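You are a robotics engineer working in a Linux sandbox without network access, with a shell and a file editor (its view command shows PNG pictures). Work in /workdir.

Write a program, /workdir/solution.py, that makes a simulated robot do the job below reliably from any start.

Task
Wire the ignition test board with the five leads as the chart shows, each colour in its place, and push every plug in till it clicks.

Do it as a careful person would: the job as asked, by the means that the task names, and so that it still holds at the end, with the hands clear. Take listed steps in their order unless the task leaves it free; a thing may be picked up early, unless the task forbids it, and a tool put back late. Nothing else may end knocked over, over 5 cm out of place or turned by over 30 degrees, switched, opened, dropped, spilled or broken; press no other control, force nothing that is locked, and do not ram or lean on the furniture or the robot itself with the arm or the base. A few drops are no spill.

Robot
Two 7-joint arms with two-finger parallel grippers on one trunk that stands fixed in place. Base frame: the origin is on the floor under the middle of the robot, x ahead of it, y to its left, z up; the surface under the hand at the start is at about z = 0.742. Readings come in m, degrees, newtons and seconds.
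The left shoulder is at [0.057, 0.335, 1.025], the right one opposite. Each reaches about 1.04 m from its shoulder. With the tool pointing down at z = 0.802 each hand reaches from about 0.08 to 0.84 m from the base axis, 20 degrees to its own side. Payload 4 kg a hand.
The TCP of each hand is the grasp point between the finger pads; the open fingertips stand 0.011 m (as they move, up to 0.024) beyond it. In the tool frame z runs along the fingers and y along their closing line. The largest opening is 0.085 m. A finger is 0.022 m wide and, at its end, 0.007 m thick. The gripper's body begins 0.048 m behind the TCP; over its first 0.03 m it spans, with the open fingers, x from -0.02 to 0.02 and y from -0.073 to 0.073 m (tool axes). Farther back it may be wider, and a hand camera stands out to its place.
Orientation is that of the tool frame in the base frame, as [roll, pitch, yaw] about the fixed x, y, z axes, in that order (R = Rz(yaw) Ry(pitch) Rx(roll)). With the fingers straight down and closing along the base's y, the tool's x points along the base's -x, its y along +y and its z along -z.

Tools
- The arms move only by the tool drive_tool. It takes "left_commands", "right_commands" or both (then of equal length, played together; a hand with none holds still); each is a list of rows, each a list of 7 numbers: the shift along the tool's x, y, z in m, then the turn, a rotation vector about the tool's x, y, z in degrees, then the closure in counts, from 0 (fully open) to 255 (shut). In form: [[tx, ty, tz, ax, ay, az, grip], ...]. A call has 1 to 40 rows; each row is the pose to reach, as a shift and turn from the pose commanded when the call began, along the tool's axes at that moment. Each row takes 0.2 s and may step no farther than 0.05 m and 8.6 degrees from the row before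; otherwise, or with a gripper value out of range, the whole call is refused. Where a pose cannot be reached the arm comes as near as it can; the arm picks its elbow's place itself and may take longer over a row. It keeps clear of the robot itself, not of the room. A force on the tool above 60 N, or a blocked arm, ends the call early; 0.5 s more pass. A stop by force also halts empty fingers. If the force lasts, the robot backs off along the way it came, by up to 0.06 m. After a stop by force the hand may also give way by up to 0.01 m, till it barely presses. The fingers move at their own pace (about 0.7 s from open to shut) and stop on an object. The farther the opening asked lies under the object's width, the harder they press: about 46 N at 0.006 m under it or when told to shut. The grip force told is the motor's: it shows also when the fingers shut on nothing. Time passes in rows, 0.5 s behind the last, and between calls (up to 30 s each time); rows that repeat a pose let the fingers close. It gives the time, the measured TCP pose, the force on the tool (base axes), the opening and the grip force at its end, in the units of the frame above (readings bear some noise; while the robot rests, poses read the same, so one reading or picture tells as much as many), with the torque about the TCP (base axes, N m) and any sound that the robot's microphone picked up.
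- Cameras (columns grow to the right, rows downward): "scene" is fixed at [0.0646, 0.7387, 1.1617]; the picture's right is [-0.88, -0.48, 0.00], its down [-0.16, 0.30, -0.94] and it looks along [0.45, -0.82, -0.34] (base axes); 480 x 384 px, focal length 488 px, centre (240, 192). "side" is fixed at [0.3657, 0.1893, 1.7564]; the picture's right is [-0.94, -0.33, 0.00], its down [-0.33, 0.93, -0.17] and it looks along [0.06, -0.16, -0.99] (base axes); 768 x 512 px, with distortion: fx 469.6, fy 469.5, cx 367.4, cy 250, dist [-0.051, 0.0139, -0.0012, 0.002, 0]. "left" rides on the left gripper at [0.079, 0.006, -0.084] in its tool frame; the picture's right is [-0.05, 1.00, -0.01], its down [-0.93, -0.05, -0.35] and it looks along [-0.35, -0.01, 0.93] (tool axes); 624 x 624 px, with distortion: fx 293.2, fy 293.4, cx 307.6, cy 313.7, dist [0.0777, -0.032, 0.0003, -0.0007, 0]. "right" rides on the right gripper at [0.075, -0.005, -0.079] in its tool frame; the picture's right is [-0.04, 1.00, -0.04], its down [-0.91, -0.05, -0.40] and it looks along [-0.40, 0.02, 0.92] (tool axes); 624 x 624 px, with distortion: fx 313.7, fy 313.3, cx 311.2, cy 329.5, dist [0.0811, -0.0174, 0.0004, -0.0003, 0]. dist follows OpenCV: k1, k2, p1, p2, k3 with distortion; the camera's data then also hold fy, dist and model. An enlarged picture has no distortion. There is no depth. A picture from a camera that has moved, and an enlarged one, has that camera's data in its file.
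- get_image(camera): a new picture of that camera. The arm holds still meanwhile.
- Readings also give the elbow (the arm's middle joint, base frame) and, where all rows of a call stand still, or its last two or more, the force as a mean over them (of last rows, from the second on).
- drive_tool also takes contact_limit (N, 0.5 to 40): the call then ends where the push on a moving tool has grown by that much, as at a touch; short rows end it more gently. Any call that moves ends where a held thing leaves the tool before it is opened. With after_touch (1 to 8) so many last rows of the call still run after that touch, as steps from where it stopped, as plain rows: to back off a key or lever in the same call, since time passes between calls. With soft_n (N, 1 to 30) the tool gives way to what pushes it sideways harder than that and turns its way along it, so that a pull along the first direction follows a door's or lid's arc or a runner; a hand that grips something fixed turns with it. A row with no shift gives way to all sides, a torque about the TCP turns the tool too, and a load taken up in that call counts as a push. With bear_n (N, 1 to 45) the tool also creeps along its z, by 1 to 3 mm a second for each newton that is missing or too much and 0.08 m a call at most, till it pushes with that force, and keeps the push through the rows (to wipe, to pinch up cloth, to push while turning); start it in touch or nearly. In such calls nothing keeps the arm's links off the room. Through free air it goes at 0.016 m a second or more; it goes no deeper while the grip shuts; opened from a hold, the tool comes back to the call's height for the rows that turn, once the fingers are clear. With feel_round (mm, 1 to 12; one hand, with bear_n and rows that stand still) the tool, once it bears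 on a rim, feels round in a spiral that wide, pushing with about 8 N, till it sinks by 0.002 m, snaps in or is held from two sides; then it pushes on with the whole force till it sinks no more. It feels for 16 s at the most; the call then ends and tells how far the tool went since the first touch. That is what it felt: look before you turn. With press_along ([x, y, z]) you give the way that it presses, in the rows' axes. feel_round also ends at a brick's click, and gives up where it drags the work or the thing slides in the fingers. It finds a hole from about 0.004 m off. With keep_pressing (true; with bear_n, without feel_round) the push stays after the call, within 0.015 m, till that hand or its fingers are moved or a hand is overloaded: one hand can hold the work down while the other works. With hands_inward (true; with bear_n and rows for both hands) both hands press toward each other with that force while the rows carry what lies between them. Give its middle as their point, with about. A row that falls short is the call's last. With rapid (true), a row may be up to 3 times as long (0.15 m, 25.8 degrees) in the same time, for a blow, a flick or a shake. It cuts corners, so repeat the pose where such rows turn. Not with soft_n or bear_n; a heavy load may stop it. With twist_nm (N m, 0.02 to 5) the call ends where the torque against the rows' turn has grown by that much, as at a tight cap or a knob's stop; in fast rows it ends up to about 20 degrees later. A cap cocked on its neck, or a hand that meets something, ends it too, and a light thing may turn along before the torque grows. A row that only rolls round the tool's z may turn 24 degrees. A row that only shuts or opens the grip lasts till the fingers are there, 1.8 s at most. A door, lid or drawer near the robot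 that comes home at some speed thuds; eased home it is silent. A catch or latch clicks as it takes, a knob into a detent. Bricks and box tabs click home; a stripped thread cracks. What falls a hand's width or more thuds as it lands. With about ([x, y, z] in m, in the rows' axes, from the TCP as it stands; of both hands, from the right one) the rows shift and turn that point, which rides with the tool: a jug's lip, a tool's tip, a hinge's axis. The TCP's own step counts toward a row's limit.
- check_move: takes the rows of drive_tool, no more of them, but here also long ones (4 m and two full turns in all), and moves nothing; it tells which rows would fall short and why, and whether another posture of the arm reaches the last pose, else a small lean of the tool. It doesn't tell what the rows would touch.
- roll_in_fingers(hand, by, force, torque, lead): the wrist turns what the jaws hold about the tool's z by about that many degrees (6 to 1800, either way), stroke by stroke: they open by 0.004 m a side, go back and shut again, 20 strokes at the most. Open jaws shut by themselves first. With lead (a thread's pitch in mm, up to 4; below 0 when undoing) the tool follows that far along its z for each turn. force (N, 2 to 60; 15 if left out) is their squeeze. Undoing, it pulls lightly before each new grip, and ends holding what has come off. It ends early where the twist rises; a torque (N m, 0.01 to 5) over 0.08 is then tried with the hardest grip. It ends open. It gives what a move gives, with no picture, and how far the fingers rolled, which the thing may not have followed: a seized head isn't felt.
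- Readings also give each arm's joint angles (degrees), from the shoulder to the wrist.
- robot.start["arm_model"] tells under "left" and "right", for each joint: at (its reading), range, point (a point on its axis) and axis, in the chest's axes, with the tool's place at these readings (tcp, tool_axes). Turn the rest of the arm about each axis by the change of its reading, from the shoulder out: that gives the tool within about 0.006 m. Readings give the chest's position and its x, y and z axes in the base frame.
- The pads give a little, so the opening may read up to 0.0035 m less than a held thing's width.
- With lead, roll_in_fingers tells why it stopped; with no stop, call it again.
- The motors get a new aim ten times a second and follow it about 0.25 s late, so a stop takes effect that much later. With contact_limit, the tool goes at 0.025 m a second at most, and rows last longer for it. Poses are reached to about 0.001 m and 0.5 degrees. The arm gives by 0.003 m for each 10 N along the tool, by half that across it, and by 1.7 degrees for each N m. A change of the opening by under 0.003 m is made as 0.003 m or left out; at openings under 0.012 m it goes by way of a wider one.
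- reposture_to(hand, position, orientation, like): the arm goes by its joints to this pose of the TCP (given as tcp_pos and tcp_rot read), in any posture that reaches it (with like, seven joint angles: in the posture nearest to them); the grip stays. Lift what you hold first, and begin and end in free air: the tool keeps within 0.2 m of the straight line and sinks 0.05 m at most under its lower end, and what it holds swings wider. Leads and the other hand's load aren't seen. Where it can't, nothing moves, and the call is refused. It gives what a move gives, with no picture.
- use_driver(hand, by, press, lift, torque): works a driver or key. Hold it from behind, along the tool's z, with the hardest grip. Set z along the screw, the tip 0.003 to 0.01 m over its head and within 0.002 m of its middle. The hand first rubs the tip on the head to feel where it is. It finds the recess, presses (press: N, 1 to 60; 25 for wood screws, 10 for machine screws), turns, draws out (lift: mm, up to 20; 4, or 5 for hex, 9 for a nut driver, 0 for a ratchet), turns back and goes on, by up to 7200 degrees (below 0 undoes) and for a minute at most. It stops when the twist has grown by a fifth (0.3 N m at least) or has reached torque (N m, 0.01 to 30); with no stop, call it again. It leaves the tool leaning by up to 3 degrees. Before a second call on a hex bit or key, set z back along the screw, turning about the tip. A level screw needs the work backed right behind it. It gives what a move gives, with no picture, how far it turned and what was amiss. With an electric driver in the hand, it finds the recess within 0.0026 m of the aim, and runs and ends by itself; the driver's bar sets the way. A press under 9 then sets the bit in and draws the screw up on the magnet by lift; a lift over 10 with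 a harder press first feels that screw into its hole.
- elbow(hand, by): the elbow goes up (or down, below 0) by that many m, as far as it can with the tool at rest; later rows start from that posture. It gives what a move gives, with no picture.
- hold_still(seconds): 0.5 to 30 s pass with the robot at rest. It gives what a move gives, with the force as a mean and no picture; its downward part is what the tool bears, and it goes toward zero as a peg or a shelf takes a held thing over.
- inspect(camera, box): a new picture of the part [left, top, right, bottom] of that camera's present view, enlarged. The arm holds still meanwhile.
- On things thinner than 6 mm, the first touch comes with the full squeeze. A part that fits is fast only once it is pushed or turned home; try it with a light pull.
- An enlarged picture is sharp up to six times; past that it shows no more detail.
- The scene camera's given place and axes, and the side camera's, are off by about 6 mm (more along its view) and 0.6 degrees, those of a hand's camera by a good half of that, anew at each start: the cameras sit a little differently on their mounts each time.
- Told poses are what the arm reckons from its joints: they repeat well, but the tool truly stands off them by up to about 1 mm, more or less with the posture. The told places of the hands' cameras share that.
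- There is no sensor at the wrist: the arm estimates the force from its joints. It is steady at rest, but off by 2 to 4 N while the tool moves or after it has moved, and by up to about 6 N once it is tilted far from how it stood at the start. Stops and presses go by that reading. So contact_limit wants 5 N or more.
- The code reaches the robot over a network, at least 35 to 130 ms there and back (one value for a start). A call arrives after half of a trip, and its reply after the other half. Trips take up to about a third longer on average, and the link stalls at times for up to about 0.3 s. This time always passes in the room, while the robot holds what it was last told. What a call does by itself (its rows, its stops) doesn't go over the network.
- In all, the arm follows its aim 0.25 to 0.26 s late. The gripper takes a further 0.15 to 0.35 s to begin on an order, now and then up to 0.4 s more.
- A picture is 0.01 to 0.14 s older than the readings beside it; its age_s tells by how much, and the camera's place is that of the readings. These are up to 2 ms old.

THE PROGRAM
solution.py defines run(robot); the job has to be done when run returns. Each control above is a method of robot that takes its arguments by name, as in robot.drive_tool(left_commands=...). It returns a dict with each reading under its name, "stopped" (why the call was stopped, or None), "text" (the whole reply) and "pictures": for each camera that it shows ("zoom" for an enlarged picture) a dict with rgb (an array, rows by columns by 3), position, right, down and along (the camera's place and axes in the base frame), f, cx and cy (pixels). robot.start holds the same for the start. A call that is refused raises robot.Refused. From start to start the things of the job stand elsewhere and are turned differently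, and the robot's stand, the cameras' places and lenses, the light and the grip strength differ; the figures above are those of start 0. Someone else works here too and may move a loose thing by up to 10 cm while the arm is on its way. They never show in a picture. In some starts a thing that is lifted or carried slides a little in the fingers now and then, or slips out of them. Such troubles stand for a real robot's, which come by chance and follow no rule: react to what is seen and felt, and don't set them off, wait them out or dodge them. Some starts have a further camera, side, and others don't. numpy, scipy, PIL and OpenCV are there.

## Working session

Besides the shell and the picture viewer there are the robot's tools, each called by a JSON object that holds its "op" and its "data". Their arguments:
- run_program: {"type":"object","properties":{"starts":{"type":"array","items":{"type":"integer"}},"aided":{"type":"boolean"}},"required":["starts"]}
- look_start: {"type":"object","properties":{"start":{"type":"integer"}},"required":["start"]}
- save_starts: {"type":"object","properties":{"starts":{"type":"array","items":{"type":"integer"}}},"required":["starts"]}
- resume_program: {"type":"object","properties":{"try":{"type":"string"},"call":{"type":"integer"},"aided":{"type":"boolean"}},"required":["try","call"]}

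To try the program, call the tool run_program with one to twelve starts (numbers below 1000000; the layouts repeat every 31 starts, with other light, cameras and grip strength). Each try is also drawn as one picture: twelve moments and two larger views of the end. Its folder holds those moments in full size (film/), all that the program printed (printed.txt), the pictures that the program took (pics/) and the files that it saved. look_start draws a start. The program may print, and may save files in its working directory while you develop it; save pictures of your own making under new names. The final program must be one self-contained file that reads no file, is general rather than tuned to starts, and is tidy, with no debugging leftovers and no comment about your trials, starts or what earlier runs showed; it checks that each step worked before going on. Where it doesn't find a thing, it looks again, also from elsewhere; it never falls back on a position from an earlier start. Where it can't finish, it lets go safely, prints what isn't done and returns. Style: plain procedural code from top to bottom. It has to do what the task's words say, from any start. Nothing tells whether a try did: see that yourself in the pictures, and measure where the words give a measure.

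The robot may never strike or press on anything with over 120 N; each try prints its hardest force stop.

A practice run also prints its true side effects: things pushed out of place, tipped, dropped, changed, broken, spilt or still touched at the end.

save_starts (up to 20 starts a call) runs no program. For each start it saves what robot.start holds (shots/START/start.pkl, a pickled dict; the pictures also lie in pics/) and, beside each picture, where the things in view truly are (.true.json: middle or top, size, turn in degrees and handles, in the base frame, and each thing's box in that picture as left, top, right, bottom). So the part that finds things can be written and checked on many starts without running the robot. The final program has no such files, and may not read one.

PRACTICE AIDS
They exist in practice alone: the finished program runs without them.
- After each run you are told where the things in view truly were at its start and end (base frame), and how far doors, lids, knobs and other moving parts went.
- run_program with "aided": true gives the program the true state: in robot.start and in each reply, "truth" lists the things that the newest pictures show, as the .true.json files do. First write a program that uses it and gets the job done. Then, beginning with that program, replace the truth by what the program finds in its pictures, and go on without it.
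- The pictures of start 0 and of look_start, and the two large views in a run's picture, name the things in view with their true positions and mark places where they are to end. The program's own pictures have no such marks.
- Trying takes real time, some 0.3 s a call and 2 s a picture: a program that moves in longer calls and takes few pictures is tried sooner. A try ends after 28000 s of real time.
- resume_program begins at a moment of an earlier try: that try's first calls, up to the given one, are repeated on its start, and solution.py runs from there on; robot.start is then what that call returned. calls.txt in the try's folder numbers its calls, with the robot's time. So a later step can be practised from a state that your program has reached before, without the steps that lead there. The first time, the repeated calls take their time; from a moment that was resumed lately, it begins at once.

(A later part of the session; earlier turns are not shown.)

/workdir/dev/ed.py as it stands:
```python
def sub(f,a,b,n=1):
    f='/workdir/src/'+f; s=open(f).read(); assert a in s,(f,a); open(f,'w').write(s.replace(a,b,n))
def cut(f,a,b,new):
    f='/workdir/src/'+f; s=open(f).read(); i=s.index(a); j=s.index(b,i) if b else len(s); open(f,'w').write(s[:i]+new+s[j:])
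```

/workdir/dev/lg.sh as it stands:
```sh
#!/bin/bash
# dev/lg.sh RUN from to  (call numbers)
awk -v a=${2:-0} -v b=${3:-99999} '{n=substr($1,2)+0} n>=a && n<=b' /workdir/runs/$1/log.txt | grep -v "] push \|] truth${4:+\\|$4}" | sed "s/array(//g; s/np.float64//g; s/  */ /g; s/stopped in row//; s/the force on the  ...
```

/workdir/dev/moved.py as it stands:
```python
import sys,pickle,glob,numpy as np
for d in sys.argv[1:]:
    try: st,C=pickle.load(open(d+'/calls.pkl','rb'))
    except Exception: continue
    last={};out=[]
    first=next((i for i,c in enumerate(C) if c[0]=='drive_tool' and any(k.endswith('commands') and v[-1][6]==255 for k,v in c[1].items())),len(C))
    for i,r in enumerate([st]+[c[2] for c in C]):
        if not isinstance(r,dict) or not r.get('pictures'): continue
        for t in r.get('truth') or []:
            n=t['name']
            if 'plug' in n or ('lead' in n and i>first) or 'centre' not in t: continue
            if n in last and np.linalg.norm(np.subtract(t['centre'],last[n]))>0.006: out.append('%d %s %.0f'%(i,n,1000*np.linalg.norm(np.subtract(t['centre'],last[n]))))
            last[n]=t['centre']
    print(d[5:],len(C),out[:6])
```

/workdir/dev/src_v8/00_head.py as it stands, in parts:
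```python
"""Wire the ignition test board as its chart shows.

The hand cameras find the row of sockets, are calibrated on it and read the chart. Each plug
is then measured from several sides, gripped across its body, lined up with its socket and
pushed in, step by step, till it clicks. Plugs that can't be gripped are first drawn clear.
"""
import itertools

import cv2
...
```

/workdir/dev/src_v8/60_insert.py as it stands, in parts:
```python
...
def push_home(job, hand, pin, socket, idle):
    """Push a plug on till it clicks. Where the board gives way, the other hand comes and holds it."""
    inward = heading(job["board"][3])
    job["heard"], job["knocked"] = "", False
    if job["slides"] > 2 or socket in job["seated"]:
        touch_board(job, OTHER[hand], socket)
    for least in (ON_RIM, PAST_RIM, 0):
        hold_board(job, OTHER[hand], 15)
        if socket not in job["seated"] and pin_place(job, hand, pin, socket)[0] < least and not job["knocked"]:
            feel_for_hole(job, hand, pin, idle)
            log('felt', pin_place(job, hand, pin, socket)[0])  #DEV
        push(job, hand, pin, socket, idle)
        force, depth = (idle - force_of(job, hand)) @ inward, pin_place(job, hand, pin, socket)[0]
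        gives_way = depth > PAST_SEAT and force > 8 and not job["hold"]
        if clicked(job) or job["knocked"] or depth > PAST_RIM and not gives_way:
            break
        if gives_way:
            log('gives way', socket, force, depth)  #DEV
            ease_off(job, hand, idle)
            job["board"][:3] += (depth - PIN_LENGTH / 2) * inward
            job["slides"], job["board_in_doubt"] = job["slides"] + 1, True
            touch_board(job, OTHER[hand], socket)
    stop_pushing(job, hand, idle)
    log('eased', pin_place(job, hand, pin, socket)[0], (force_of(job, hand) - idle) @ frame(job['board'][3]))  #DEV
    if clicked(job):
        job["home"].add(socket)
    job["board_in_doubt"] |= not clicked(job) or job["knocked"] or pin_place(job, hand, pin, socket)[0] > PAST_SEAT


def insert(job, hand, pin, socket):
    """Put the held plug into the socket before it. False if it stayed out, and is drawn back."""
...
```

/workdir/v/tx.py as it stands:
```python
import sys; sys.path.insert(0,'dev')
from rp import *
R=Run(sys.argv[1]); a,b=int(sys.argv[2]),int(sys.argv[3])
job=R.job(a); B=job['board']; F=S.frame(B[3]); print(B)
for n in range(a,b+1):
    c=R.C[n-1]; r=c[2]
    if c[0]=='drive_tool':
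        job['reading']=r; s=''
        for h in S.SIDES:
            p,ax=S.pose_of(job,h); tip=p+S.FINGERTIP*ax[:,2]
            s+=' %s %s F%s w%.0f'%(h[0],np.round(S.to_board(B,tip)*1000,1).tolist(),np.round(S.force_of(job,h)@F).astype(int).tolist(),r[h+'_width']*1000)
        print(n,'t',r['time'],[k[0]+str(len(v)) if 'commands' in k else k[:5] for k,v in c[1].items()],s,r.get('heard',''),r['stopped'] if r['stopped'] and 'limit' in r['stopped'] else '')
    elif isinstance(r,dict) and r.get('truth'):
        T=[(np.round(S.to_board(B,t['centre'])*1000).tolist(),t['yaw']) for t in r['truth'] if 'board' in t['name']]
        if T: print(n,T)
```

```bash
cd /workdir && python3 - <<'E'
import sys; sys.path.insert(0,'dev')
from ed import *
sub('60_insert.py','job["slides"] > 2','job["slides"] > 3')
cut('00_head.py','"""Wire','import itertools','''"""Wire the ignition test board as its chart shows.

The hand cameras are calibrated on the fingers, find the row of sockets and read the chart. Each
plug is then measured from several sides, gripped across its body, lined up with its socket and
pushed in, stroke by stroke, till it clicks; where the board gives way, the other hand holds it.
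Plugs that can't be gripped are first drawn clear by their cords. Last, every seat is looked over.
"""
''')
E
./test.sh t/lim.py
```

```text
(no output)
```

{"op": "run_program", "data": {"starts": [93,95,97,99,101,102,104,105,106,108], "aided": true}}

```text
start 93: the program ran to its end; ended at 1518 s after 880 calls; force stops 0; side effects: none; picture: runs/048_start93/film.png
truly, at the start (base frame, m): red lead middle [0.447, 0.057, 0.745]; red plug middle [0.577, 0.095, 0.748], turned -71.0 degrees; red plug middle [0.535, 0.003, 0.748], turned -79.0 degrees; orange lead middle [0.367, -0.212, 0.745]; orange plug middle [0.504, -0.196, 0.748], turned -86.0 degrees; orange plug middle [0.45, -0.267, 0.748], turned -102.0 degrees; green lead middle [0.49, 0.264, 0.746]; green plug middle [0.597, 0.312, 0.748], turned -79.0 degrees; green plug middle [0.607, 0.261, 0.748], turned -78.0 degrees; blue lead middle [0.408, -0.111, 0.745]; blue plug middle [0.514, -0.046, 0.748], turned -62.0 degrees; blue plug middle [0.511, -0.086, 0.748], turned -65.0 degrees; yellow lead middle [0.459, 0.249, 0.749]; yellow plug middle [0.547, 0.187, 0.749], turned -161.0 degrees; yellow plug middle [0.511, 0.143, 0.748], turned -121.0 degrees; ignition test board middle [0.664, -0.002, 0.823], turned -103.0 degrees
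truly, at the end (base frame, m): red lead middle [0.453, -0.175, 0.761]; red plug middle [0.552, -0.239, 0.772], turned 77.0 degrees; red plug middle [0.573, -0.146, 0.772], turned -103.0 degrees; orange lead middle [0.485, -0.059, 0.754]; orange plug middle [0.583, -0.106, 0.773], turned -103.0 degrees; orange plug middle [0.595, -0.052, 0.772], turned -103.0 degrees; green lead middle [0.504, -0.088, 0.762]; green plug middle [0.561, -0.2, 0.773], turned -108.0 degrees; green plug middle [0.604, -0.013, 0.772], turned 77.0 degrees; blue lead middle [0.525, 0.144, 0.757]; blue plug middle [0.647, 0.174, 0.772], turned -103.0 degrees; blue plug middle [0.622, 0.066, 0.772], turned -103.0 degrees; yellow lead middle [0.542, 0.202, 0.755]; yellow plug middle [0.663, 0.243, 0.773], turned -103.0 degrees; yellow plug middle [0.631, 0.105, 0.772], turned -103.0 degrees; dowel sleeve middle [0.461, 0.486, 0.76], turned -106.0 degrees
10 of 10 plugs are home.

start 95: the program ran to its end; ended at 1405 s after 780 calls; force stops 0; side effects: none; picture: runs/048_start95/film.png
truly, at the start (base frame, m): red lead middle [0.428, -0.086, 0.746]; red plug middle [0.524, -0.127, 0.748], turned -133.0 degrees; red plug middle [0.513, -0.175, 0.748], turned -138.0 degrees; orange lead middle [0.323, -0.304, 0.744]; orange plug middle [0.455, -0.298, 0.748], turned -102.0 degrees; orange plug middle [0.41, -0.34, 0.748], turned -88.0 degrees; green lead middle [0.466, 0.043, 0.744]; green plug middle [0.549, 0.147, 0.748], turned -39.0 degrees; green plug middle [0.567, 0.053, 0.748], turned -37.0 degrees; blue lead middle [0.416, -0.176, 0.744]; blue plug middle [0.485, -0.276, 0.748], turned -161.0 degrees; blue plug middle [0.451, -0.27, 0.748], turned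 -132.0 degrees; yellow lead middle [0.399, -0.018, 0.745]; yellow plug middle [0.529, -0.029, 0.748], turned -104.0 degrees; yellow plug middle [0.479, -0.029, 0.748], turned -81.0 degrees; ignition test board middle [0.613, -0.134, 0.816], turned -97.0 degrees
truly, at the end (base frame, m): red lead middle [0.434, -0.312, 0.753]; red plug middle [0.548, -0.278, 0.77], turned -94.0 degrees; red plug middle [0.54, -0.366, 0.77], turned -95.0 degrees; orange lead middle [0.442, -0.212, 0.752]; orange plug middle [0.555, -0.19, 0.77], turned -95.0 degrees; orange plug middle [0.551, -0.241, 0.77], turned -94.0 degrees; green lead middle [0.447, -0.223, 0.754]; green plug middle [0.558, -0.153, 0.77], turned -94.0 degrees; green plug middle [0.543, -0.328, 0.769], turned -95.0 degrees; blue lead middle [0.458, -0.017, 0.754]; blue plug middle [0.571, 0.023, 0.77], turned -94.0 degrees; blue plug middle [0.563, -0.079, 0.77], turned -95.0 degrees; yellow lead middle [0.49, 0.063, 0.766]; yellow plug middle [0.566, -0.042, 0.77], turned -95.0 degrees; yellow plug middle [0.576, 0.088, 0.77], turned -55.0 degrees; dowel sleeve middle [0.44, 0.412, 0.76], turned -131.0 degrees
10 of 10 plugs are home.

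start 97: the program ran to its end; ended at 1023 s after 580 calls; force stops 0; side effects: none; picture: runs/048_start97/film.png
truly, at the start (base frame, m): red lead middle [0.49, 0.001, 0.749]; red plug middle [0.564, 0.08, 0.752], turned -77.0 degrees; red plug middle [0.619, 0.018, 0.752], turned -73.0 degrees; orange lead middle [0.479, -0.162, 0.749]; orange plug middle [0.602, -0.184, 0.752], turned -102.0 degrees; orange plug middle [0.557, -0.231, 0.752], turned -146.0 degrees; green lead middle [0.426, 0.29, 0.749]; green plug middle [0.55, 0.338, 0.752], turned -75.0 degrees; green plug middle [0.524, 0.284, 0.752], turned -65.0 degrees; blue lead middle [0.481, -0.152, 0.751]; blue plug middle [0.573, -0.083, 0.752], turned -71.0 degrees; blue plug middle [0.596, -0.13, 0.753], turned -48.0 degrees; yellow lead middle [0.397, 0.133, 0.749]; yellow plug middle [0.467, 0.205, 0.752], turned -95.0 degrees; yellow plug middle [0.537, 0.118, 0.752], turned -95.0 degrees; dowel sleeve middle [0.38, 0.443, 0.763], turned -69.0 degrees
truly, at the end (base frame, m): red lead middle [0.536, -0.186, 0.76]; red plug middle [0.644, -0.125, 0.777], turned -86.0 degrees; red plug middle [0.651, -0.221, 0.777], turned -86.0 degrees; orange lead middle [0.528, -0.077, 0.762]; orange plug middle [0.637, -0.029, 0.777], turned -86.0 degrees; orange plug middle [0.641, -0.085, 0.777], turned -86.0 degrees; green lead middle [0.545, -0.094, 0.767]; green plug middle [0.648, -0.181, 0.777], turned 109.0 degrees; green plug middle [0.634, 0.011, 0.777], turned -85.0 degrees; blue lead middle [0.523, 0.134, 0.766]; blue plug middle [0.628, 0.092, 0.777], turned 108.0 degrees; blue plug middle [0.619, 0.204, 0.777], turned -85.0 degrees; yellow lead middle [0.511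, 0.19, 0.759]; yellow plug middle [0.614, 0.275, 0.777], turned -86.0 degrees; yellow plug middle [0.625, 0.133, 0.777], turned -86.0 degrees; head washer middle [0.427, 0.462, 0.764], turned -69.0 degrees
10 of 10 plugs are home.

start 99: the program ran to its end; ended at 1470 s after 792 calls; force stops 0; side effects: none; picture: runs/048_start99/film.png
truly, at the start (base frame, m): red lead middle [0.499, -0.042, 0.737]; red plug middle [0.602, 0.031, 0.741], turned -74.0 degrees; red plug middle [0.597, -0.051, 0.741], turned -74.0 degrees; orange lead middle [0.488, -0.283, 0.737]; orange plug middle [0.6, -0.22, 0.741], turned -75.0 degrees; orange plug middle [0.595, -0.303, 0.741], turned -71.0 degrees; green lead middle [0.397, 0.101, 0.737]; green plug middle [0.504, 0.146, 0.741], turned -80.0 degrees; green plug middle [0.513, 0.095, 0.741], turned -80.0 degrees; blue lead middle [0.555, -0.165, 0.737]; blue plug middle [0.631, -0.116, 0.741], turned -46.0 degrees; blue plug middle [0.662, -0.1, 0.741], turned -41.0 degrees; yellow lead middle [0.477, 0.121, 0.739]; yellow plug middle [0.588, 0.146, 0.741], turned -90.0 degrees; yellow plug middle [0.588, 0.094, 0.741], turned -90.0 degrees; ignition test board middle [0.746, -0.031, 0.81], turned -79.0 degrees
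truly, at the end (base frame, m): red lead middle [0.618, -0.255, 0.747]; red plug middle [0.725, -0.279, 0.763], turned -79.0 degrees; red plug middle [0.708, -0.192, 0.763], turned -79.0 degrees; orange lead middle [0.588, -0.159, 0.75]; orange plug middle [0.691, -0.104, 0.763], turned -79.0 degrees; orange plug middle [0.701, -0.155, 0.763], turned -79.0 degrees; green lead middle [0.598, -0.167, 0.752]; green plug middle [0.684, -0.068, 0.763], turned -79.0 degrees; green plug middle [0.718, -0.242, 0.763], turned -79.0 degrees; blue lead middle [0.568, 0.008, 0.752]; blue plug middle [0.669, 0.006, 0.763], turned 101.0 degrees; blue plug middle [0.65, 0.107, 0.763], turned 101.0 degrees; yellow lead middle [0.543, 0.09, 0.751]; yellow plug middle [0.637, 0.172, 0.763], turned -79.0 degrees; yellow plug middle [0.662, 0.043, 0.763], turned -79.0 degrees; head washer middle [0.441, 0.446, 0.753], turned -22.0 degrees
10 of 10 plugs are home.

start 101: the program ran to its end; ended at 1438 s after 806 calls; force stops 0; side effects: none; picture: runs/048_start101/film.png
truly, at the start (base frame, m): red lead middle [0.337, -0.037, 0.752]; red plug middle [0.456, -0.072, 0.755], turned -132.0 degrees; red plug middle [0.403, -0.065, 0.755], turned -45.0 degrees; orange lead middle [0.353, -0.276, 0.752]; orange plug middle [0.456, -0.319, 0.755], turned -126.0 degrees; orange plug middle [0.452, -0.336, 0.755], turned -110.0 degrees; green lead middle [0.422, 0.215, 0.752]; green plug middle [0.528, 0.215, 0.755], turned -136.0 degrees; green plug middle [0.519, 0.13, 0.755], turned -126.0 degrees; blue lead middle [0.337, -0.139, 0.752]; blue plug middle [0.428, -0.118, 0.755], turned -97.0 degrees; blue plug middle [0.467, -0.153, 0.755], turned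 -102.0 degrees; yellow lead middle [0.385, 0.102, 0.752]; yellow plug middle [0.474, 0.061, 0.755], turned -156.0 degrees; yellow plug middle [0.465, 0.001, 0.755], turned -126.0 degrees; plug cap middle [0.551, 0.382, 0.781], turned -133.0 degrees
truly, at the end (base frame, m): red lead middle [0.443, -0.226, 0.759]; red plug middle [0.555, -0.195, 0.778], turned -95.0 degrees; red plug middle [0.546, -0.287, 0.778], turned -95.0 degrees; orange lead middle [0.45, -0.133, 0.766]; orange plug middle [0.558, -0.157, 0.778], turned 85.0 degrees; orange plug middle [0.563, -0.103, 0.778], turned 84.0 degrees; green lead middle [0.46, -0.154, 0.772]; green plug middle [0.55, -0.248, 0.778], turned 94.0 degrees; green plug middle [0.567, -0.065, 0.778], turned -95.0 degrees; blue lead middle [0.468, 0.074, 0.763]; blue plug middle [0.583, 0.118, 0.778], turned -95.0 degrees; blue plug middle [0.574, 0.012, 0.778], turned -95.0 degrees; yellow lead middle [0.483, 0.132, 0.766]; yellow plug middle [0.577, 0.051, 0.778], turned -95.0 degrees; yellow plug middle [0.588, 0.186, 0.778], turned -95.0 degrees; long head nut middle [0.489, 0.406, 0.772], turned -133.0 degrees
10 of 10 plugs are home.

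start 102: the program ran to its end; ended at 2202 s after 1500 calls; force stops 1, the hardest at 69 N; side effects: none; picture: runs/048_start102/film.png
truly, at the start (base frame, m): red lead middle [0.353, -0.156, 0.738]; red plug middle [0.457, -0.132, 0.741], turned -68.0 degrees; red plug middle [0.458, -0.113, 0.741], turned -68.0 degrees; orange lead middle [0.302, -0.359, 0.737]; orange plug middle [0.424, -0.325, 0.741], turned -84.0 degrees; orange plug middle [0.402, -0.413, 0.741], turned -103.0 degrees; green lead middle [0.417, 0.053, 0.739]; green plug middle [0.517, 0.082, 0.741], turned -98.0 degrees; green plug middle [0.537, 0.028, 0.741], turned -81.0 degrees; blue lead middle [0.377, -0.221, 0.737]; blue plug middle [0.492, -0.209, 0.741], turned -97.0 degrees; blue plug middle [0.485, -0.261, 0.741], turned -97.0 degrees; yellow lead middle [0.407, 0.014, 0.737]; yellow plug middle [0.502, -0.05, 0.741], turned -127.0 degrees; yellow plug middle [0.491, -0.059, 0.741], turned -122.0 degrees; ignition test board middle [0.635, -0.23, 0.809], turned -94.0 degrees
truly, at the end (base frame, m): red lead middle [0.452, -0.357, 0.749]; red plug middle [0.566, -0.36, 0.763], turned 68.0 degrees; red plug middle [0.532, -0.441, 0.763], turned -112.0 degrees; orange lead middle [0.486, -0.28, 0.751]; orange plug middle [0.58, -0.326, 0.763], turned -112.0 degrees; orange plug middle [0.599, -0.279, 0.763], turned -112.0 degrees; green lead middle [0.482, -0.295, 0.753]; green plug middle [0.546, -0.407, 0.763], turned 68.0 degrees; green plug middle [0.613, -0.245, 0.763], turned -112.0 degrees; blue lead middle [0.565, -0.1, 0.745]; blue plug middle [0.641, -0.176, 0.763], turned -112.0 degrees; blue plug middle [0.679, -0.082, 0.763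], turned -112.0 degrees; yellow lead middle [0.575, -0.046, 0.754]; yellow plug middle [0.702, -0.022, 0.763], turned 68.0 degrees; yellow plug middle [0.65, -0.141, 0.763], turned -110.0 degrees; dowel sleeve middle [0.434, 0.396, 0.753], turned -85.0 degrees
Not done: the red lead is not home in socket 11 from the left.
Not done: the yellow lead is not home in socket 1 from the left.
Not done: the yellow lead is not home in socket 3 from the left.
7 of 10 plugs are home.

start 104: the program ran to its end; ended at 1382 s after 801 calls; force stops 0; side effects: none; picture: runs/048_start104/film.png
truly, at the start (base frame, m): red lead middle [0.367, -0.028, 0.746]; red plug middle [0.49, -0.045, 0.749], turned -109.0 degrees; red plug middle [0.458, -0.084, 0.749], turned -103.0 degrees; orange lead middle [0.33, -0.198, 0.745]; orange plug middle [0.436, -0.254, 0.749], turned -118.0 degrees; orange plug middle [0.413, -0.271, 0.749], turned -128.0 degrees; green lead middle [0.351, 0.175, 0.746]; green plug middle [0.47, 0.196, 0.749], turned -92.0 degrees; green plug middle [0.46, 0.156, 0.749], turned -83.0 degrees; blue lead middle [0.386, -0.106, 0.746]; blue plug middle [0.497, -0.14, 0.749], turned -118.0 degrees; blue plug middle [0.472, -0.186, 0.749], turned -121.0 degrees; yellow lead middle [0.394, 0.115, 0.746]; yellow plug middle [0.507, 0.1, 0.749], turned -113.0 degrees; yellow plug middle [0.495, 0.049, 0.749], turned -113.0 degrees; ignition test board middle [0.627, -0.032, 0.821], turned -102.0 degrees
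truly, at the end (base frame, m): red lead middle [0.447, -0.17, 0.757]; red plug middle [0.531, -0.253, 0.772], turned 65.0 degrees; red plug middle [0.57, -0.168, 0.772], turned 67.0 degrees; orange lead middle [0.501, -0.054, 0.755]; orange plug middle [0.61, -0.083, 0.772], turned -115.0 degrees; orange plug middle [0.587, -0.133, 0.772], turned -115.0 degrees; green lead middle [0.497, -0.129, 0.765]; green plug middle [0.626, -0.047, 0.772], turned 65.0 degrees; green plug middle [0.547, -0.217, 0.772], turned -115.0 degrees; blue lead middle [0.588, 0.111, 0.759]; blue plug middle [0.659, 0.024, 0.772], turned -115.0 degrees; blue plug middle [0.703, 0.123, 0.772], turned -115.0 degrees; yellow lead middle [0.614, 0.171, 0.764]; yellow plug middle [0.676, 0.06, 0.772], turned -115.0 degrees; yellow plug middle [0.732, 0.185, 0.772], turned 54.0 degrees; dowel sleeve middle [0.518, 0.451, 0.761], turned -80.0 degrees
10 of 10 plugs are home.

start 105: the program ran to its end; ended at 1031 s after 619 calls; force stops 0; side effects: none; picture: runs/048_start105/film.png
truly, at the start (base frame, m): red lead middle [0.42, 0.046, 0.742]; red plug middle [0.548, 0.051, 0.745], turned -81.0 degrees; red plug middle [0.496, -0.039, 0.745], turned -116.0 degrees; orange lead middle [0.398, -0.131, 0.743]; orange plug middle [0.5, -0.186, 0.745], turned -130.0 degrees; orange plug middle [0.465, -0.224, 0.745], turned -129.0 degrees; green lead middle [0.45, 0.304, 0.742]; green plug middle [0.581, 0.294, 0.745], turned -101.0 degrees; green plug middle [0.523, 0.232, 0.745], turned -95.0 degrees; blue lead middle [0.387, -0.106, 0.743]; blue plug middle [0.491, -0.062, 0.745], turned -83.0 degrees; blue plug middle [0.505, -0.114, 0.746], turned -84.0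 degrees; yellow lead middle [0.446, 0.166, 0.742]; yellow plug middle [0.532, 0.144, 0.745], turned -143.0 degrees; yellow plug middle [0.556, 0.108, 0.745], turned -91.0 degrees; ignition test board middle [0.639, -0.02, 0.814], turned -98.0 degrees
truly, at the end (base frame, m): red lead middle [0.455, -0.189, 0.75]; red plug middle [0.549, -0.25, 0.768], turned -97.0 degrees; red plug middle [0.559, -0.161, 0.768], turned -96.0 degrees; orange lead middle [0.466, -0.101, 0.749]; orange plug middle [0.564, -0.124, 0.768], turned -97.0 degrees; orange plug middle [0.57, -0.073, 0.768], turned -97.0 degrees; green lead middle [0.459, -0.113, 0.753]; green plug middle [0.574, -0.036, 0.768], turned -96.0 degrees; green plug middle [0.553, -0.212, 0.767], turned -98.0 degrees; blue lead middle [0.479, 0.103, 0.754]; blue plug middle [0.595, 0.141, 0.768], turned -97.0 degrees; blue plug middle [0.583, 0.039, 0.767], turned -97.0 degrees; yellow lead middle [0.489, 0.163, 0.752]; yellow plug middle [0.603, 0.206, 0.767], turned -97.0 degrees; yellow plug middle [0.587, 0.076, 0.768], turned -97.0 degrees; dowel sleeve middle [0.459, 0.507, 0.757], turned -116.0 degrees
10 of 10 plugs are home.

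start 106: the program ran to its end; ended at 1481 s after 873 calls; force stops 0; side effects: none; picture: runs/048_start106/film.png
truly, at the start (base frame, m): red lead middle [0.485, -0.014, 0.745]; red plug middle [0.591, 0.033, 0.748], turned -79.0 degrees; red plug middle [0.601, -0.018, 0.748], turned -79.0 degrees; orange lead middle [0.395, -0.235, 0.745]; orange plug middle [0.513, -0.237, 0.748], turned -101.0 degrees; orange plug middle [0.501, -0.248, 0.748], turned -90.0 degrees; green lead middle [0.601, 0.299, 0.745]; green plug middle [0.701, 0.277, 0.748], turned -132.0 degrees; green plug middle [0.683, 0.193, 0.748], turned -136.0 degrees; blue lead middle [0.443, -0.117, 0.745]; blue plug middle [0.574, -0.079, 0.748], turned -80.0 degrees; blue plug middle [0.528, -0.18, 0.748], turned -88.0 degrees; yellow lead middle [0.502, 0.096, 0.745]; yellow plug middle [0.584, 0.193, 0.748], turned -47.0 degrees; yellow plug middle [0.611, 0.111, 0.748], turned -48.0 degrees; ignition test board middle [0.726, -0.027, 0.817], turned -104.0 degrees
truly, at the end (base frame, m): red lead middle [0.54, -0.172, 0.753]; red plug middle [0.626, -0.247, 0.77], turned -104.0 degrees; red plug middle [0.646, -0.161, 0.77], turned -103.0 degrees; orange lead middle [0.555, -0.09, 0.755]; orange plug middle [0.655, -0.124, 0.77], turned -104.0 degrees; orange plug middle [0.666, -0.074, 0.77], turned -103.0 degrees; green lead middle [0.553, -0.099, 0.754]; green plug middle [0.676, -0.038, 0.77], turned -103.0 degrees; green plug middle [0.634, -0.211, 0.77], turned -104.0 degrees; blue lead middle [0.601, 0.11, 0.768]; blue plug middle [0.692, 0.035, 0.77], turned -104.0 degrees; blue plug middle [0.717, 0.135, 0.77], turned 76.0 degrees; yellow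 lead middle [0.613, 0.166, 0.755]; yellow plug middle [0.732, 0.199, 0.77], turned -103.0 degrees; yellow plug middle [0.702, 0.071, 0.77], turned -103.0 degrees; dowel sleeve middle [0.661, 0.456, 0.76], turned -89.0 degrees
10 of 10 plugs are home.

start 108: the program ran to its end; ended at 997 s after 575 calls; force stops 0; side effects: none; picture: runs/048_start108/film.png
truly, at the start (base frame, m): red lead middle [0.494, -0.001, 0.737]; red plug middle [0.582, -0.01, 0.739], turned -90.0 degrees; red plug middle [0.619, -0.022, 0.739], turned -92.0 degrees; orange lead middle [0.422, -0.204, 0.734]; orange plug middle [0.499, -0.094, 0.739], turned -34.0 degrees; orange plug middle [0.508, -0.172, 0.74], turned -54.0 degrees; green lead middle [0.454, 0.213, 0.736]; green plug middle [0.557, 0.265, 0.739], turned -66.0 degrees; green plug middle [0.567, 0.17, 0.739], turned -119.0 degrees; blue lead middle [0.541, -0.161, 0.736]; blue plug middle [0.637, -0.097, 0.739], turned -69.0 degrees; blue plug middle [0.656, -0.145, 0.739], turned -69.0 degrees; yellow lead middle [0.495, 0.061, 0.737]; yellow plug middle [0.589, 0.109, 0.739], turned -87.0 degrees; yellow plug middle [0.608, 0.071, 0.739], turned -38.0 degrees
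truly, at the end (base frame, m): red lead middle [0.613, -0.225, 0.747]; red plug middle [0.717, -0.244, 0.761], turned -78.0 degrees; red plug middle [0.7, -0.158, 0.761], turned -79.0 degrees; orange lead middle [0.588, -0.092, 0.749]; orange plug middle [0.693, -0.121, 0.761], turned -79.0 degrees; orange plug middle [0.683, -0.071, 0.761], turned -79.0 degrees; green lead middle [0.606, -0.137, 0.751]; green plug middle [0.676, -0.035, 0.761], turned -78.0 degrees; green plug middle [0.71, -0.207, 0.761], turned -79.0 degrees; blue lead middle [0.542, 0.073, 0.748]; blue plug middle [0.642, 0.138, 0.761], turned -79.0 degrees; blue plug middle [0.661, 0.038, 0.761], turned -79.0 degrees; yellow lead middle [0.535, 0.129, 0.746]; yellow plug middle [0.629, 0.201, 0.761], turned -79.0 degrees; yellow plug middle [0.654, 0.074, 0.761], turned -79.0 degrees; long head nut middle [0.437, 0.464, 0.758], turned -82.0 degrees
10 of 10 plugs are home.
```

```bash
cd /workdir; python3 dev/moved.py runs/048* | sed 's/.[0-9]* dowel sleeve [0-9]*.,\? \?//g'; grep -H "gives way" runs/048*/log.txt | cut -c15-100 | sed 's/.log.txt//' | tr '\n' ';'; python3 dev/story.py runs/048_start102 | cut -c1-220; grep -E "passed|pop|thud" runs/048_start102/log.txt | cut -c1-120
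```

```text
048_start101 806 ['636 ignition test board 7', '775 ignition test board 10']
048_start102 1500 ['605 ignition test board 8', '760 ignition test board 23', ]
048_start104 801 []
048_start105 619 []
048_start106 873 ['281 ignition test board 7']
048_start108 575 []
048_start93 880 ['497 ignition test board 6']
048_start95 780 []
048_start97 580 []
048_start99 792 []
101:[614] gives way 7 20.8297 0.0182;101:[753] gives way 6 22.7031 0.0203;102:[581] gives way 1 25.7941 0.0187;102:[737] gives way 0 8.0258 0.0189;102:[868] gives way 2 11.0970 0.0195;106:[168] gives way 0 14.8410 0.0191;106:[260] gives way 8 14.4560 0.0206;106:[346] gives way 10 14.2573 0.0181;106:[433] gives way 3 17.9158 0.0182;93:[206] gives way 0 19.4805 0.0192;93:[296] gives way 8 19.1060 0.0187;93:[386] gives way 10 12.5368 0.0189;93:[477] gives way 3 23.1277 0.0182;95:[581] gives way 10 19.2193 0.0220;95:[729] gives way 9 20.2505 0.0187;== runs/048_start102
69 o(-152,-86,6 y4) 7r out(-86,82 c-0.19) *
116 o(-102,68,6 y64) 6r *
165 r(-134,114,21 y19) 8r blocked cord 2.2 out(-104,-132 c-0.31)
198 r(-128,-194,6 y26) 10r out(-102,-132 c-0.31) *
248 r(-154,-116,10 y71) 8r *
298 g(-58,276,6 y12) 5r out(-134,-226 c-0.26) *
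347 g(-144,-190,6 y-63) 9r blocked cord 1.1 lay(-228,-122 y-78)
383 g(-236,-124,6 y-93) 9r *
430 y(-88,196,6 y-41) 0l blocked
449 y(-100,186,6 y-33) 0l blocked cord 2.5 out(-100,242 c-0.32)
489 b(-88,36,6 y-3) 3r out(-100,176 c-0.32) *
539 b(-88,156,6 y72) 1l BOARD SEATS BOARD SEATS
697 y(-102,248,6 y-23) 0l out(-120,60 c-0.27) STOP@753 the force on the tool pas * BOARD SEATS
826 y(-138,70,6 y-53) 2l BOARD SEATS
[753] stop stopped in row 3 (left hand): the force on the tool passed its limit at 69 N (the readings are from after the
```

```bash
cd /workdir && dev/lg.sh 048_start102 570 960 | grep -v "^\[[0-9]*\] \(again\|down\|grip\|truth\|width\|scene\|stands\|plug\|fit\|look\)" | cut -c1-130 | head -130
```

```text
[571] entered 0.003 [-0.000 -0.000] [-8.7 1.3 2. ]
[581] gives way 1 25.7 0.018
[585] stop  13 (right hand): limit
[585] touched True [ 1.2 -0.547 0.234]
[586] holding 15 [ 5.5 0.726 13.9 ]
[594] holding 30 [10.6 -1.6 27.2 ]
[597] eased 0.021 [-3.6 1.6 -0.2 ]
[598] stop  5 (left hand): limit
[618] board [ 0.583 -0.249 0.735 -6.5 0.925] err 0.307 5
[623] seat 3 [-0.536 0.173 0.026] [-6.4 0.640 -6.0] 0.962
[624] seat 1 [-2.5 -1.0 -0.098 ] [-3.9 0.447 0.633] 0.961
[629] seat 7 [-0.341 -0.527 0.08 ] [-6.6 0.778 2.2] 0.962
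[630] seat 6 [-0.390 -0.200 0.120] [-6.8 1.0 3.8] 0.963
[631] seat 10 [-0.275 0.125 0.125] [-5.6 1.0 -2.6] 0.915
[632] seat 8 [-0.272 -0.035 0.164] [-6.4 1.2 0.142] 0.950
[633] seat 5 [-0.240 -0.195 0.013] [-6.6 0.989 7.0] 0.904
[634] seat 9 [-0.001 0.167 0.126] [-6.2 1.2 -4.8] 0.963
[647] stop  13 (right hand): limit
[647] touched True [-0.357 0.334 -0.111]
[648] holding 15 [ 4.4 -0.392 13.6 ]
[655] eased 0.020 [-8.1 1.3 0. ]
[675] board [ 0.587 -0.249 0.735 -8.2 0.925] err 0.314 6
[680] seat 3 [-1.2 0.351 0.007] [-8.2 0.518 -6.2] 0.962
[681] seat 1 [-2.9 -1.1 -0.115] [-6.2 0.749 1.4] 0.961
[686] seat 7 [-0.694 -0.575 0.102] [-8.4 0.871 2.2] 0.962
[687] seat 6 [-1.0 -0.560 0.127] [-8.7 1.0 3.6] 0.963
[688] seat 10 [-1.0 -0.214 0.126] [-7.4 1.1 -2.2] 0.927
[689] seat 8 [-0.976 -0.327 0.147] [-8.2 1.1 0.201] 0.950
[690] seat 5 [-0.832 -0.577 -0.002] [-8.4 0.903 6.9] 0.892
[691] seat 9 [-0.872 -0.170 0.116] [-8.0 0.982 -4.6] 0.963
[697] TAKE yellow [-0.102 0.248 0.005] -23.2 0 left
[706] close [([ 0.521, 0.011, 0.739, -20.6, 0.555, 0.011]), 1.3, 0.9)]
[716] layout -0.120 0.060 -0.265
[719] held [-2.0 -0.026 21.6] lean 9.3 was [-1.9 0. 22.9] 9.1 support 0.894
[725] socket [0, 0, 0] [-0.328 -0.744 -0.073 0.009 0. ] 0.096
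[725] slid 0.000 0.818 9.5
[730] stop  8 (left hand): limit
[730] entered 0.004 [0.000 0.000] [-1.5 0.2 -0.7]
[737] gives way 0 8.0 0.018
[741] stop  12 (right hand): limit
[741] touched True [ 0.948 -0.895 -0.274 ]
[742] holding 15 [ 4.6 1.5 12.8 ]
[746] holding 30 [11.2 1.5 23.8 ]
[753] stop  3 (left hand): the force on the tool passed its limit at 69 N (the readings are from after the 
[753] heard snap
[753] eased 0.018 [-0.992 1.2 0.7 ]
[782] row 14 (6.0, None)
[789] row 22 ((10.6), [ 0.607, -0.242, 0.735 , -15.5, 0.927]))
[805] board [ 0.608 -0.244 0.735 -15.5 0.925] err 0.346 8
[808] seat 3 [-0.592 0.289 0.012] [-15.4 0.375 -5.8] 0.962
[809] seat 1 [-1.0 -0.126 -0.043] [-15.5 0.367 2.0] 0.961
[810] seat 0 [-1.7 0.478 0.063] [-17.9 0.620 40.9] 0.962
[815] seat 7 [-1.0 -0.014 0.099] [-16.0 0.902 3.1] 0.962
[816] seat 6 [-0.988 0.014 0.126] [-16.2 0.972 4.1] 0.963
[817] seat 10 [-1.6 0.130 0.057] [-15.2 0.706 -0.699] 0.914
[818] seat 8 [-1.3 -0.05 0.167] [-16.3 1.0 86.8] 0.962
[819] seat 5 [-0.558 0.083 -0.022] [-16.2 0.775 6.4] 0.892
[820] seat 9 [-1.5 0.157 0.103] [-15.4 1.1 -3.9] 0.963
[826] TAKE yellow [-0.138 0.07 0.005] -53.0 2 left
[835] close [([ 0.491, -0.139, 0.741, -51.6 , -2.3, 0.07 ]), 1.3, 0.86)]
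[851] held [-1.5 0.358 20.9] lean 9.1 was [-2.0 0. 21.6] 8.8 support 0.923
[857] socket [2, 4, 2, 2] [-0.853 0.494 0.298 -0.337 0. ] 0.239
[857] slid 0.000 0.869 8.5
[860] stop  8 (left hand): limit
[860] entered 0.003 [-0.000 0.000] [ 0.4 -0.1 1.7]
[868] gives way 2 11.0 0.019
[872] stop  13 (right hand): limit
[872] touched True [-0.849 -1.1 -0.646]
[873] holding 15 [ 2.7 -0.566 13.8 ]
[878] holding 30 [10.6 -1.4 27.9 ]
[885] eased 0.021 [-3.4 -0.257 -0.4 ]
[886] stop  3 (left hand): limit
[907] board [ 0.623 -0.248 0.735 -15.9 0.925] err 0.268 2
[912] seat 3 [ 2.3 0.952 -0.037] [-20.7 0.803 -4.4] 0.962
[913] seat 1 [10.8 0.252 -0.062] [-20.3 0.220 3.4] 0.961
[914] seat 0 [13.2 0.065 0.005] [-20.9 -0.013 5.7 ] 0.670
[915] seat 2 [0.949 0.525 0.082] [-19.0 1.0 -2.4] 0.949
[920] seat 7 [-11.3 1.3 0.205] [-20.6 0.935 15.6] 0.867
[921] seat 6 [-6.9 1.1 0.164 ] [-21.4 0.647 4.5] 0.929
[922] seat 10 [-11.4 1.0 -0.009] [-19.7 0.390 -0.295 ] 0.265
[923] seat 8 [-10.3 1.2 0.021] [-20.6 -0.074 1.7] 0.487
[924] seat 5 [-3.4 1.0 0.030] [-21.0 0.227 7.9] 0.885
[925] seat 9 [-13.5 1.3 -0.000] [-20.5 0.187 -3.2 ] 0.387
[936] stop  13 (right hand): limit
[936] touched True [-0.347 -0.030 -0.147]
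[937] holding 15 [ 3.6 -1.2 16.2 ]
[941] holding 30 [10.2 -1.5 28.1 ]
[946] eased 0.020 [-3.9 1.6 -1.7 ]
```

```bash
cd /workdir && python3 v/tx.py 048_start102 570 598 | sed "s/'//g; s/, /,/g; s/ t [0-9.]*//" | cut -c1-130;  python3 v/tx.py 048_start102 729 755 | sed "s/'//g; s/, /,/g; s/ t [0-9.]*//" | cut -c1-130
```

```text
[ 0.5785 -0.2498  0.7347 -3.3481  0.9255]
570 [l1]  l [-31.5,175.9,24.6] F[1,0,1] w11 r [-128.5,-178.9,262.8] F[-1,-1,0] w85  
571 [l8,conta]  l [-24.6,175.6,24.8] F[-8,1,3] w11 r [-128.6,-178.7,262.9] F[-1,-1,0] w85  
572 [l2]  l [-22.6,175.6,25.1] F[-9,2,4] w11 r [-128.7,-178.7,263.0] F[0,-1,0] w85  
573 [l2]  l [-21.1,175.6,24.9] F[-11,3,6] w11 r [-128.7,-178.7,263.0] F[0,-1,0] w85  
574 [l2]  l [-20.6,175.6,24.9] F[-15,4,7] w11 r [-128.8,-178.7,263.1] F[-1,-1,0] w85  
575 [l2]  l [-20.3,175.4,24.9] F[-19,4,7] w11 r [-128.9,-178.6,263.1] F[0,-1,0] w85  
576 [l8]  l [-19.5,175.5,24.7] F[-22,5,7] w11 r [-129.0,-178.6,263.2] F[-1,-1,0] w85  
577 [l8]  l [-19.2,175.4,24.8] F[-25,6,8] w11 r [-129.0,-178.6,263.3] F[-1,-1,0] w85  
578 [l8]  l [-17.3,175.6,24.7] F[-24,7,8] w11 r [-129.0,-178.6,263.3] F[-1,-1,-1] w85  
579 [l8]  l [-14.8,176.0,24.5] F[-26,8,9] w11 r [-129.0,-178.5,263.3] F[-1,-1,-1] w85  
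580 [l8]  l [-10.8,176.0,24.5] F[-23,7,7] w11 r [-129.0,-178.5,263.2] F[-1,-2,-1] w85  
581 [l8]  l [-8.9,176.3,24.8] F[-25,8,7] w11 r [-129.0,-178.6,263.3] F[-1,-1,-1] w85  
582 [l3]  l [-8.9,176.4,24.4] F[-5,3,1] w11 r [-128.5,-178.7,262.9] F[-1,-1,-1] w85  
583 [([59.0,22.0,74.0],-95.0)]
584 [r10]  l [-8.8,176.4,24.4] F[-5,2,0] w11 r [37.4,-11.8,94.7] F[-2,3,3] w0  
585 [r13,conta]  l [-8.8,176.3,24.4] F[0,1,1] w11 r [37.6,-11.6,64.0] F[-2,0,2] w0  
586 [r3,bear_,keep_,press]  l [-8.8,176.4,24.4] F[0,1,1] w11 r [37.2,-11.6,64.2] F[6,1,14] w0  
587 [l2]  l [-8.9,176.3,24.5] F[-4,3,2] w11 r [37.3,-11.6,64.2] F[5,1,15] w0  
588 [l2]  l [-8.8,176.4,24.4] F[-8,3,3] w11 r [37.3,-11.6,64.2] F[5,1,15] w0  
589 [l2]  l [-8.9,176.4,24.4] F[-14,5,6] w11 r [37.3,-11.6,64.3] F[6,1,15] w0  
590 [l2]  l [-7.1,176.4,24.3] F[-15,4,6] w11 r [37.0,-11.9,64.2] F[5,0,15] w0  
591 [l2]  l [-5.0,176.5,24.4] F[-14,4,3] w11 r [36.9,-12.0,64.2] F[5,0,15] w0  
592 [l2]  l [-1.6,176.8,24.5] F[-14,5,5] w11 r [36.9,-12.2,64.2] F[5,0,15] w0  
593 [l2]  l [0.6,176.9,24.5] F[-15,6,5] w11 r [37.1,-12.4,64.0] F[5,0,15] w0  
594 [r3,bear_,keep_,press]  l [0.6,176.9,24.5] F[-16,6,3] w11 r [37.0,-12.4,64.2] F[11,-2,27] w0  
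595 [l2]  l [0.6,176.8,24.5] F[-20,6,4] w11 r [37.1,-12.4,64.2] F[10,-2,28] w0  
596 [l8]  l [4.0,176.7,24.9] F[-18,7,8] w11 r [36.7,-12.6,64.3] F[11,-2,28] w0  
597 [l3,r3]  l [4.9,176.7,24.7] F[-2,2,1] w11 r [41.8,-11.7,109.8] F[-3,1,0] w0  
598 [l9,conta]  l [-1.3,176.1,24.8] F[-2,2,2] w11 r [41.6,-11.7,109.4] F[-3,0,0] w0  
[ 0.5869 -0.2498  0.735  -8.2214  0.9255]
729 [l1]  l [-30.4,240.3,24.6] F[1,-1,0] w11 r [-120.6,-189.6,262.7] F[-2,1,0] w85  
730 [l8,conta]  l [-23.3,240.7,25.2] F[-1,-1,0] w11 r [-120.6,-189.7,262.7] F[-2,0,0] w85  
731 [l2]  l [-23.3,240.7,25.4] F[-5,0,2] w11 r [-120.7,-189.6,262.7] F[-2,0,0] w85  
732 [l2]  l [-21.6,240.8,25.1] F[-7,2,2] w11 r [-120.7,-189.6,262.8] F[-2,0,0] w85  
733 [l2]  l [-18.8,241.0,25.3] F[-7,2,3] w11 r [-120.7,-189.6,262.8] F[-2,0,0] w85  
734 [l2]  l [-16.0,241.0,25.2] F[-6,2,1] w11 r [-120.7,-189.6,262.7] F[-2,0,0] w85  
735 [l2]  l [-13.2,241.4,24.6] F[-6,3,2] w11 r [-120.9,-189.5,262.9] F[-2,0,0] w85  
736 [l2]  l [-11.0,241.5,24.8] F[-7,3,1] w11 r [-120.8,-189.5,262.8] F[-2,0,0] w85  
737 [l2]  l [-8.5,241.4,24.6] F[-7,4,0] w11 r [-120.8,-189.5,262.8] F[-2,0,0] w85  
738 [l3]  l [-8.6,241.4,24.5] F[-4,4,-1] w11 r [-120.7,-189.5,262.8] F[-2,0,0] w85  
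739 [([62.0,23.0,74.0],-100.0)]
740 [r15]  l [-8.6,241.4,24.5] F[-5,4,0] w11 r [43.5,156.2,95.2] F[-2,-1,2] w0  
741 [r13,conta]  l [-8.6,241.4,24.5] F[-1,2,0] w11 r [43.9,156.5,66.3] F[-3,0,3] w0  
742 [r3,bear_,keep_,press]  l [-8.6,241.4,24.5] F[-1,1,1] w11 r [43.2,156.3,66.6] F[5,2,13] w0  
743 [l2]  l [-8.5,241.4,24.7] F[-6,2,2] w11 r [43.2,156.3,66.6] F[5,1,14] w0  
744 [l2]  l [-8.5,241.4,24.7] F[-10,3,3] w11 r [43.2,156.3,66.6] F[5,1,14] w0  
745 [l2]  l [-7.9,241.7,24.6] F[-15,4,5] w11 r [43.2,156.3,66.6] F[5,1,14] w0  
746 [r3,bear_,keep_,press]  l [-7.9,241.7,24.6] F[-15,4,4] w11 r [43.1,156.3,66.7] F[11,2,24] w0  
747 [l2]  l [-5.6,241.4,24.4] F[-17,4,5] w11 r [43.2,156.2,66.5] F[13,2,26] w0  
748 [l2]  l [-5.2,241.4,24.5] F[-19,6,5] w11 r [43.2,156.2,66.5] F[13,2,26] w0  
749 [l8]  l [-4.7,241.5,24.5] F[-21,5,6] w11 r [43.1,156.2,66.5] F[13,2,26] w0  
750 [l8]  l [-2.5,241.4,24.4] F[-22,5,6] w11 r [43.1,155.5,66.6] F[12,1,26] w0  
751 [l8]  l [-0.3,241.4,24.5] F[-23,5,7] w11 r [43.0,154.8,66.7] F[12,0,26] w0  
752 [l8]  l [2.0,241.3,24.8] F[-27,6,7] w11 r [42.8,154.2,66.7] F[12,0,26] w0  
753 [l3,r3]  l [2.9,242.8,25.2] F[0,1,1] w0 r [44.9,155.3,76.8] F[-1,0,3] w0 snap stopped in row 3 (left hand): the force on the t
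754 [l2]  l [3.7,242.3,24.7] F[1,-4,0] w22 r [42.8,156.1,72.3] F[-2,0,2] w0  
755 [l5]  l [-8.8,243.2,83.3] F[1,1,-3] w22 r [42.8,156.1,72.3] F[-2,0,2] w0  
```

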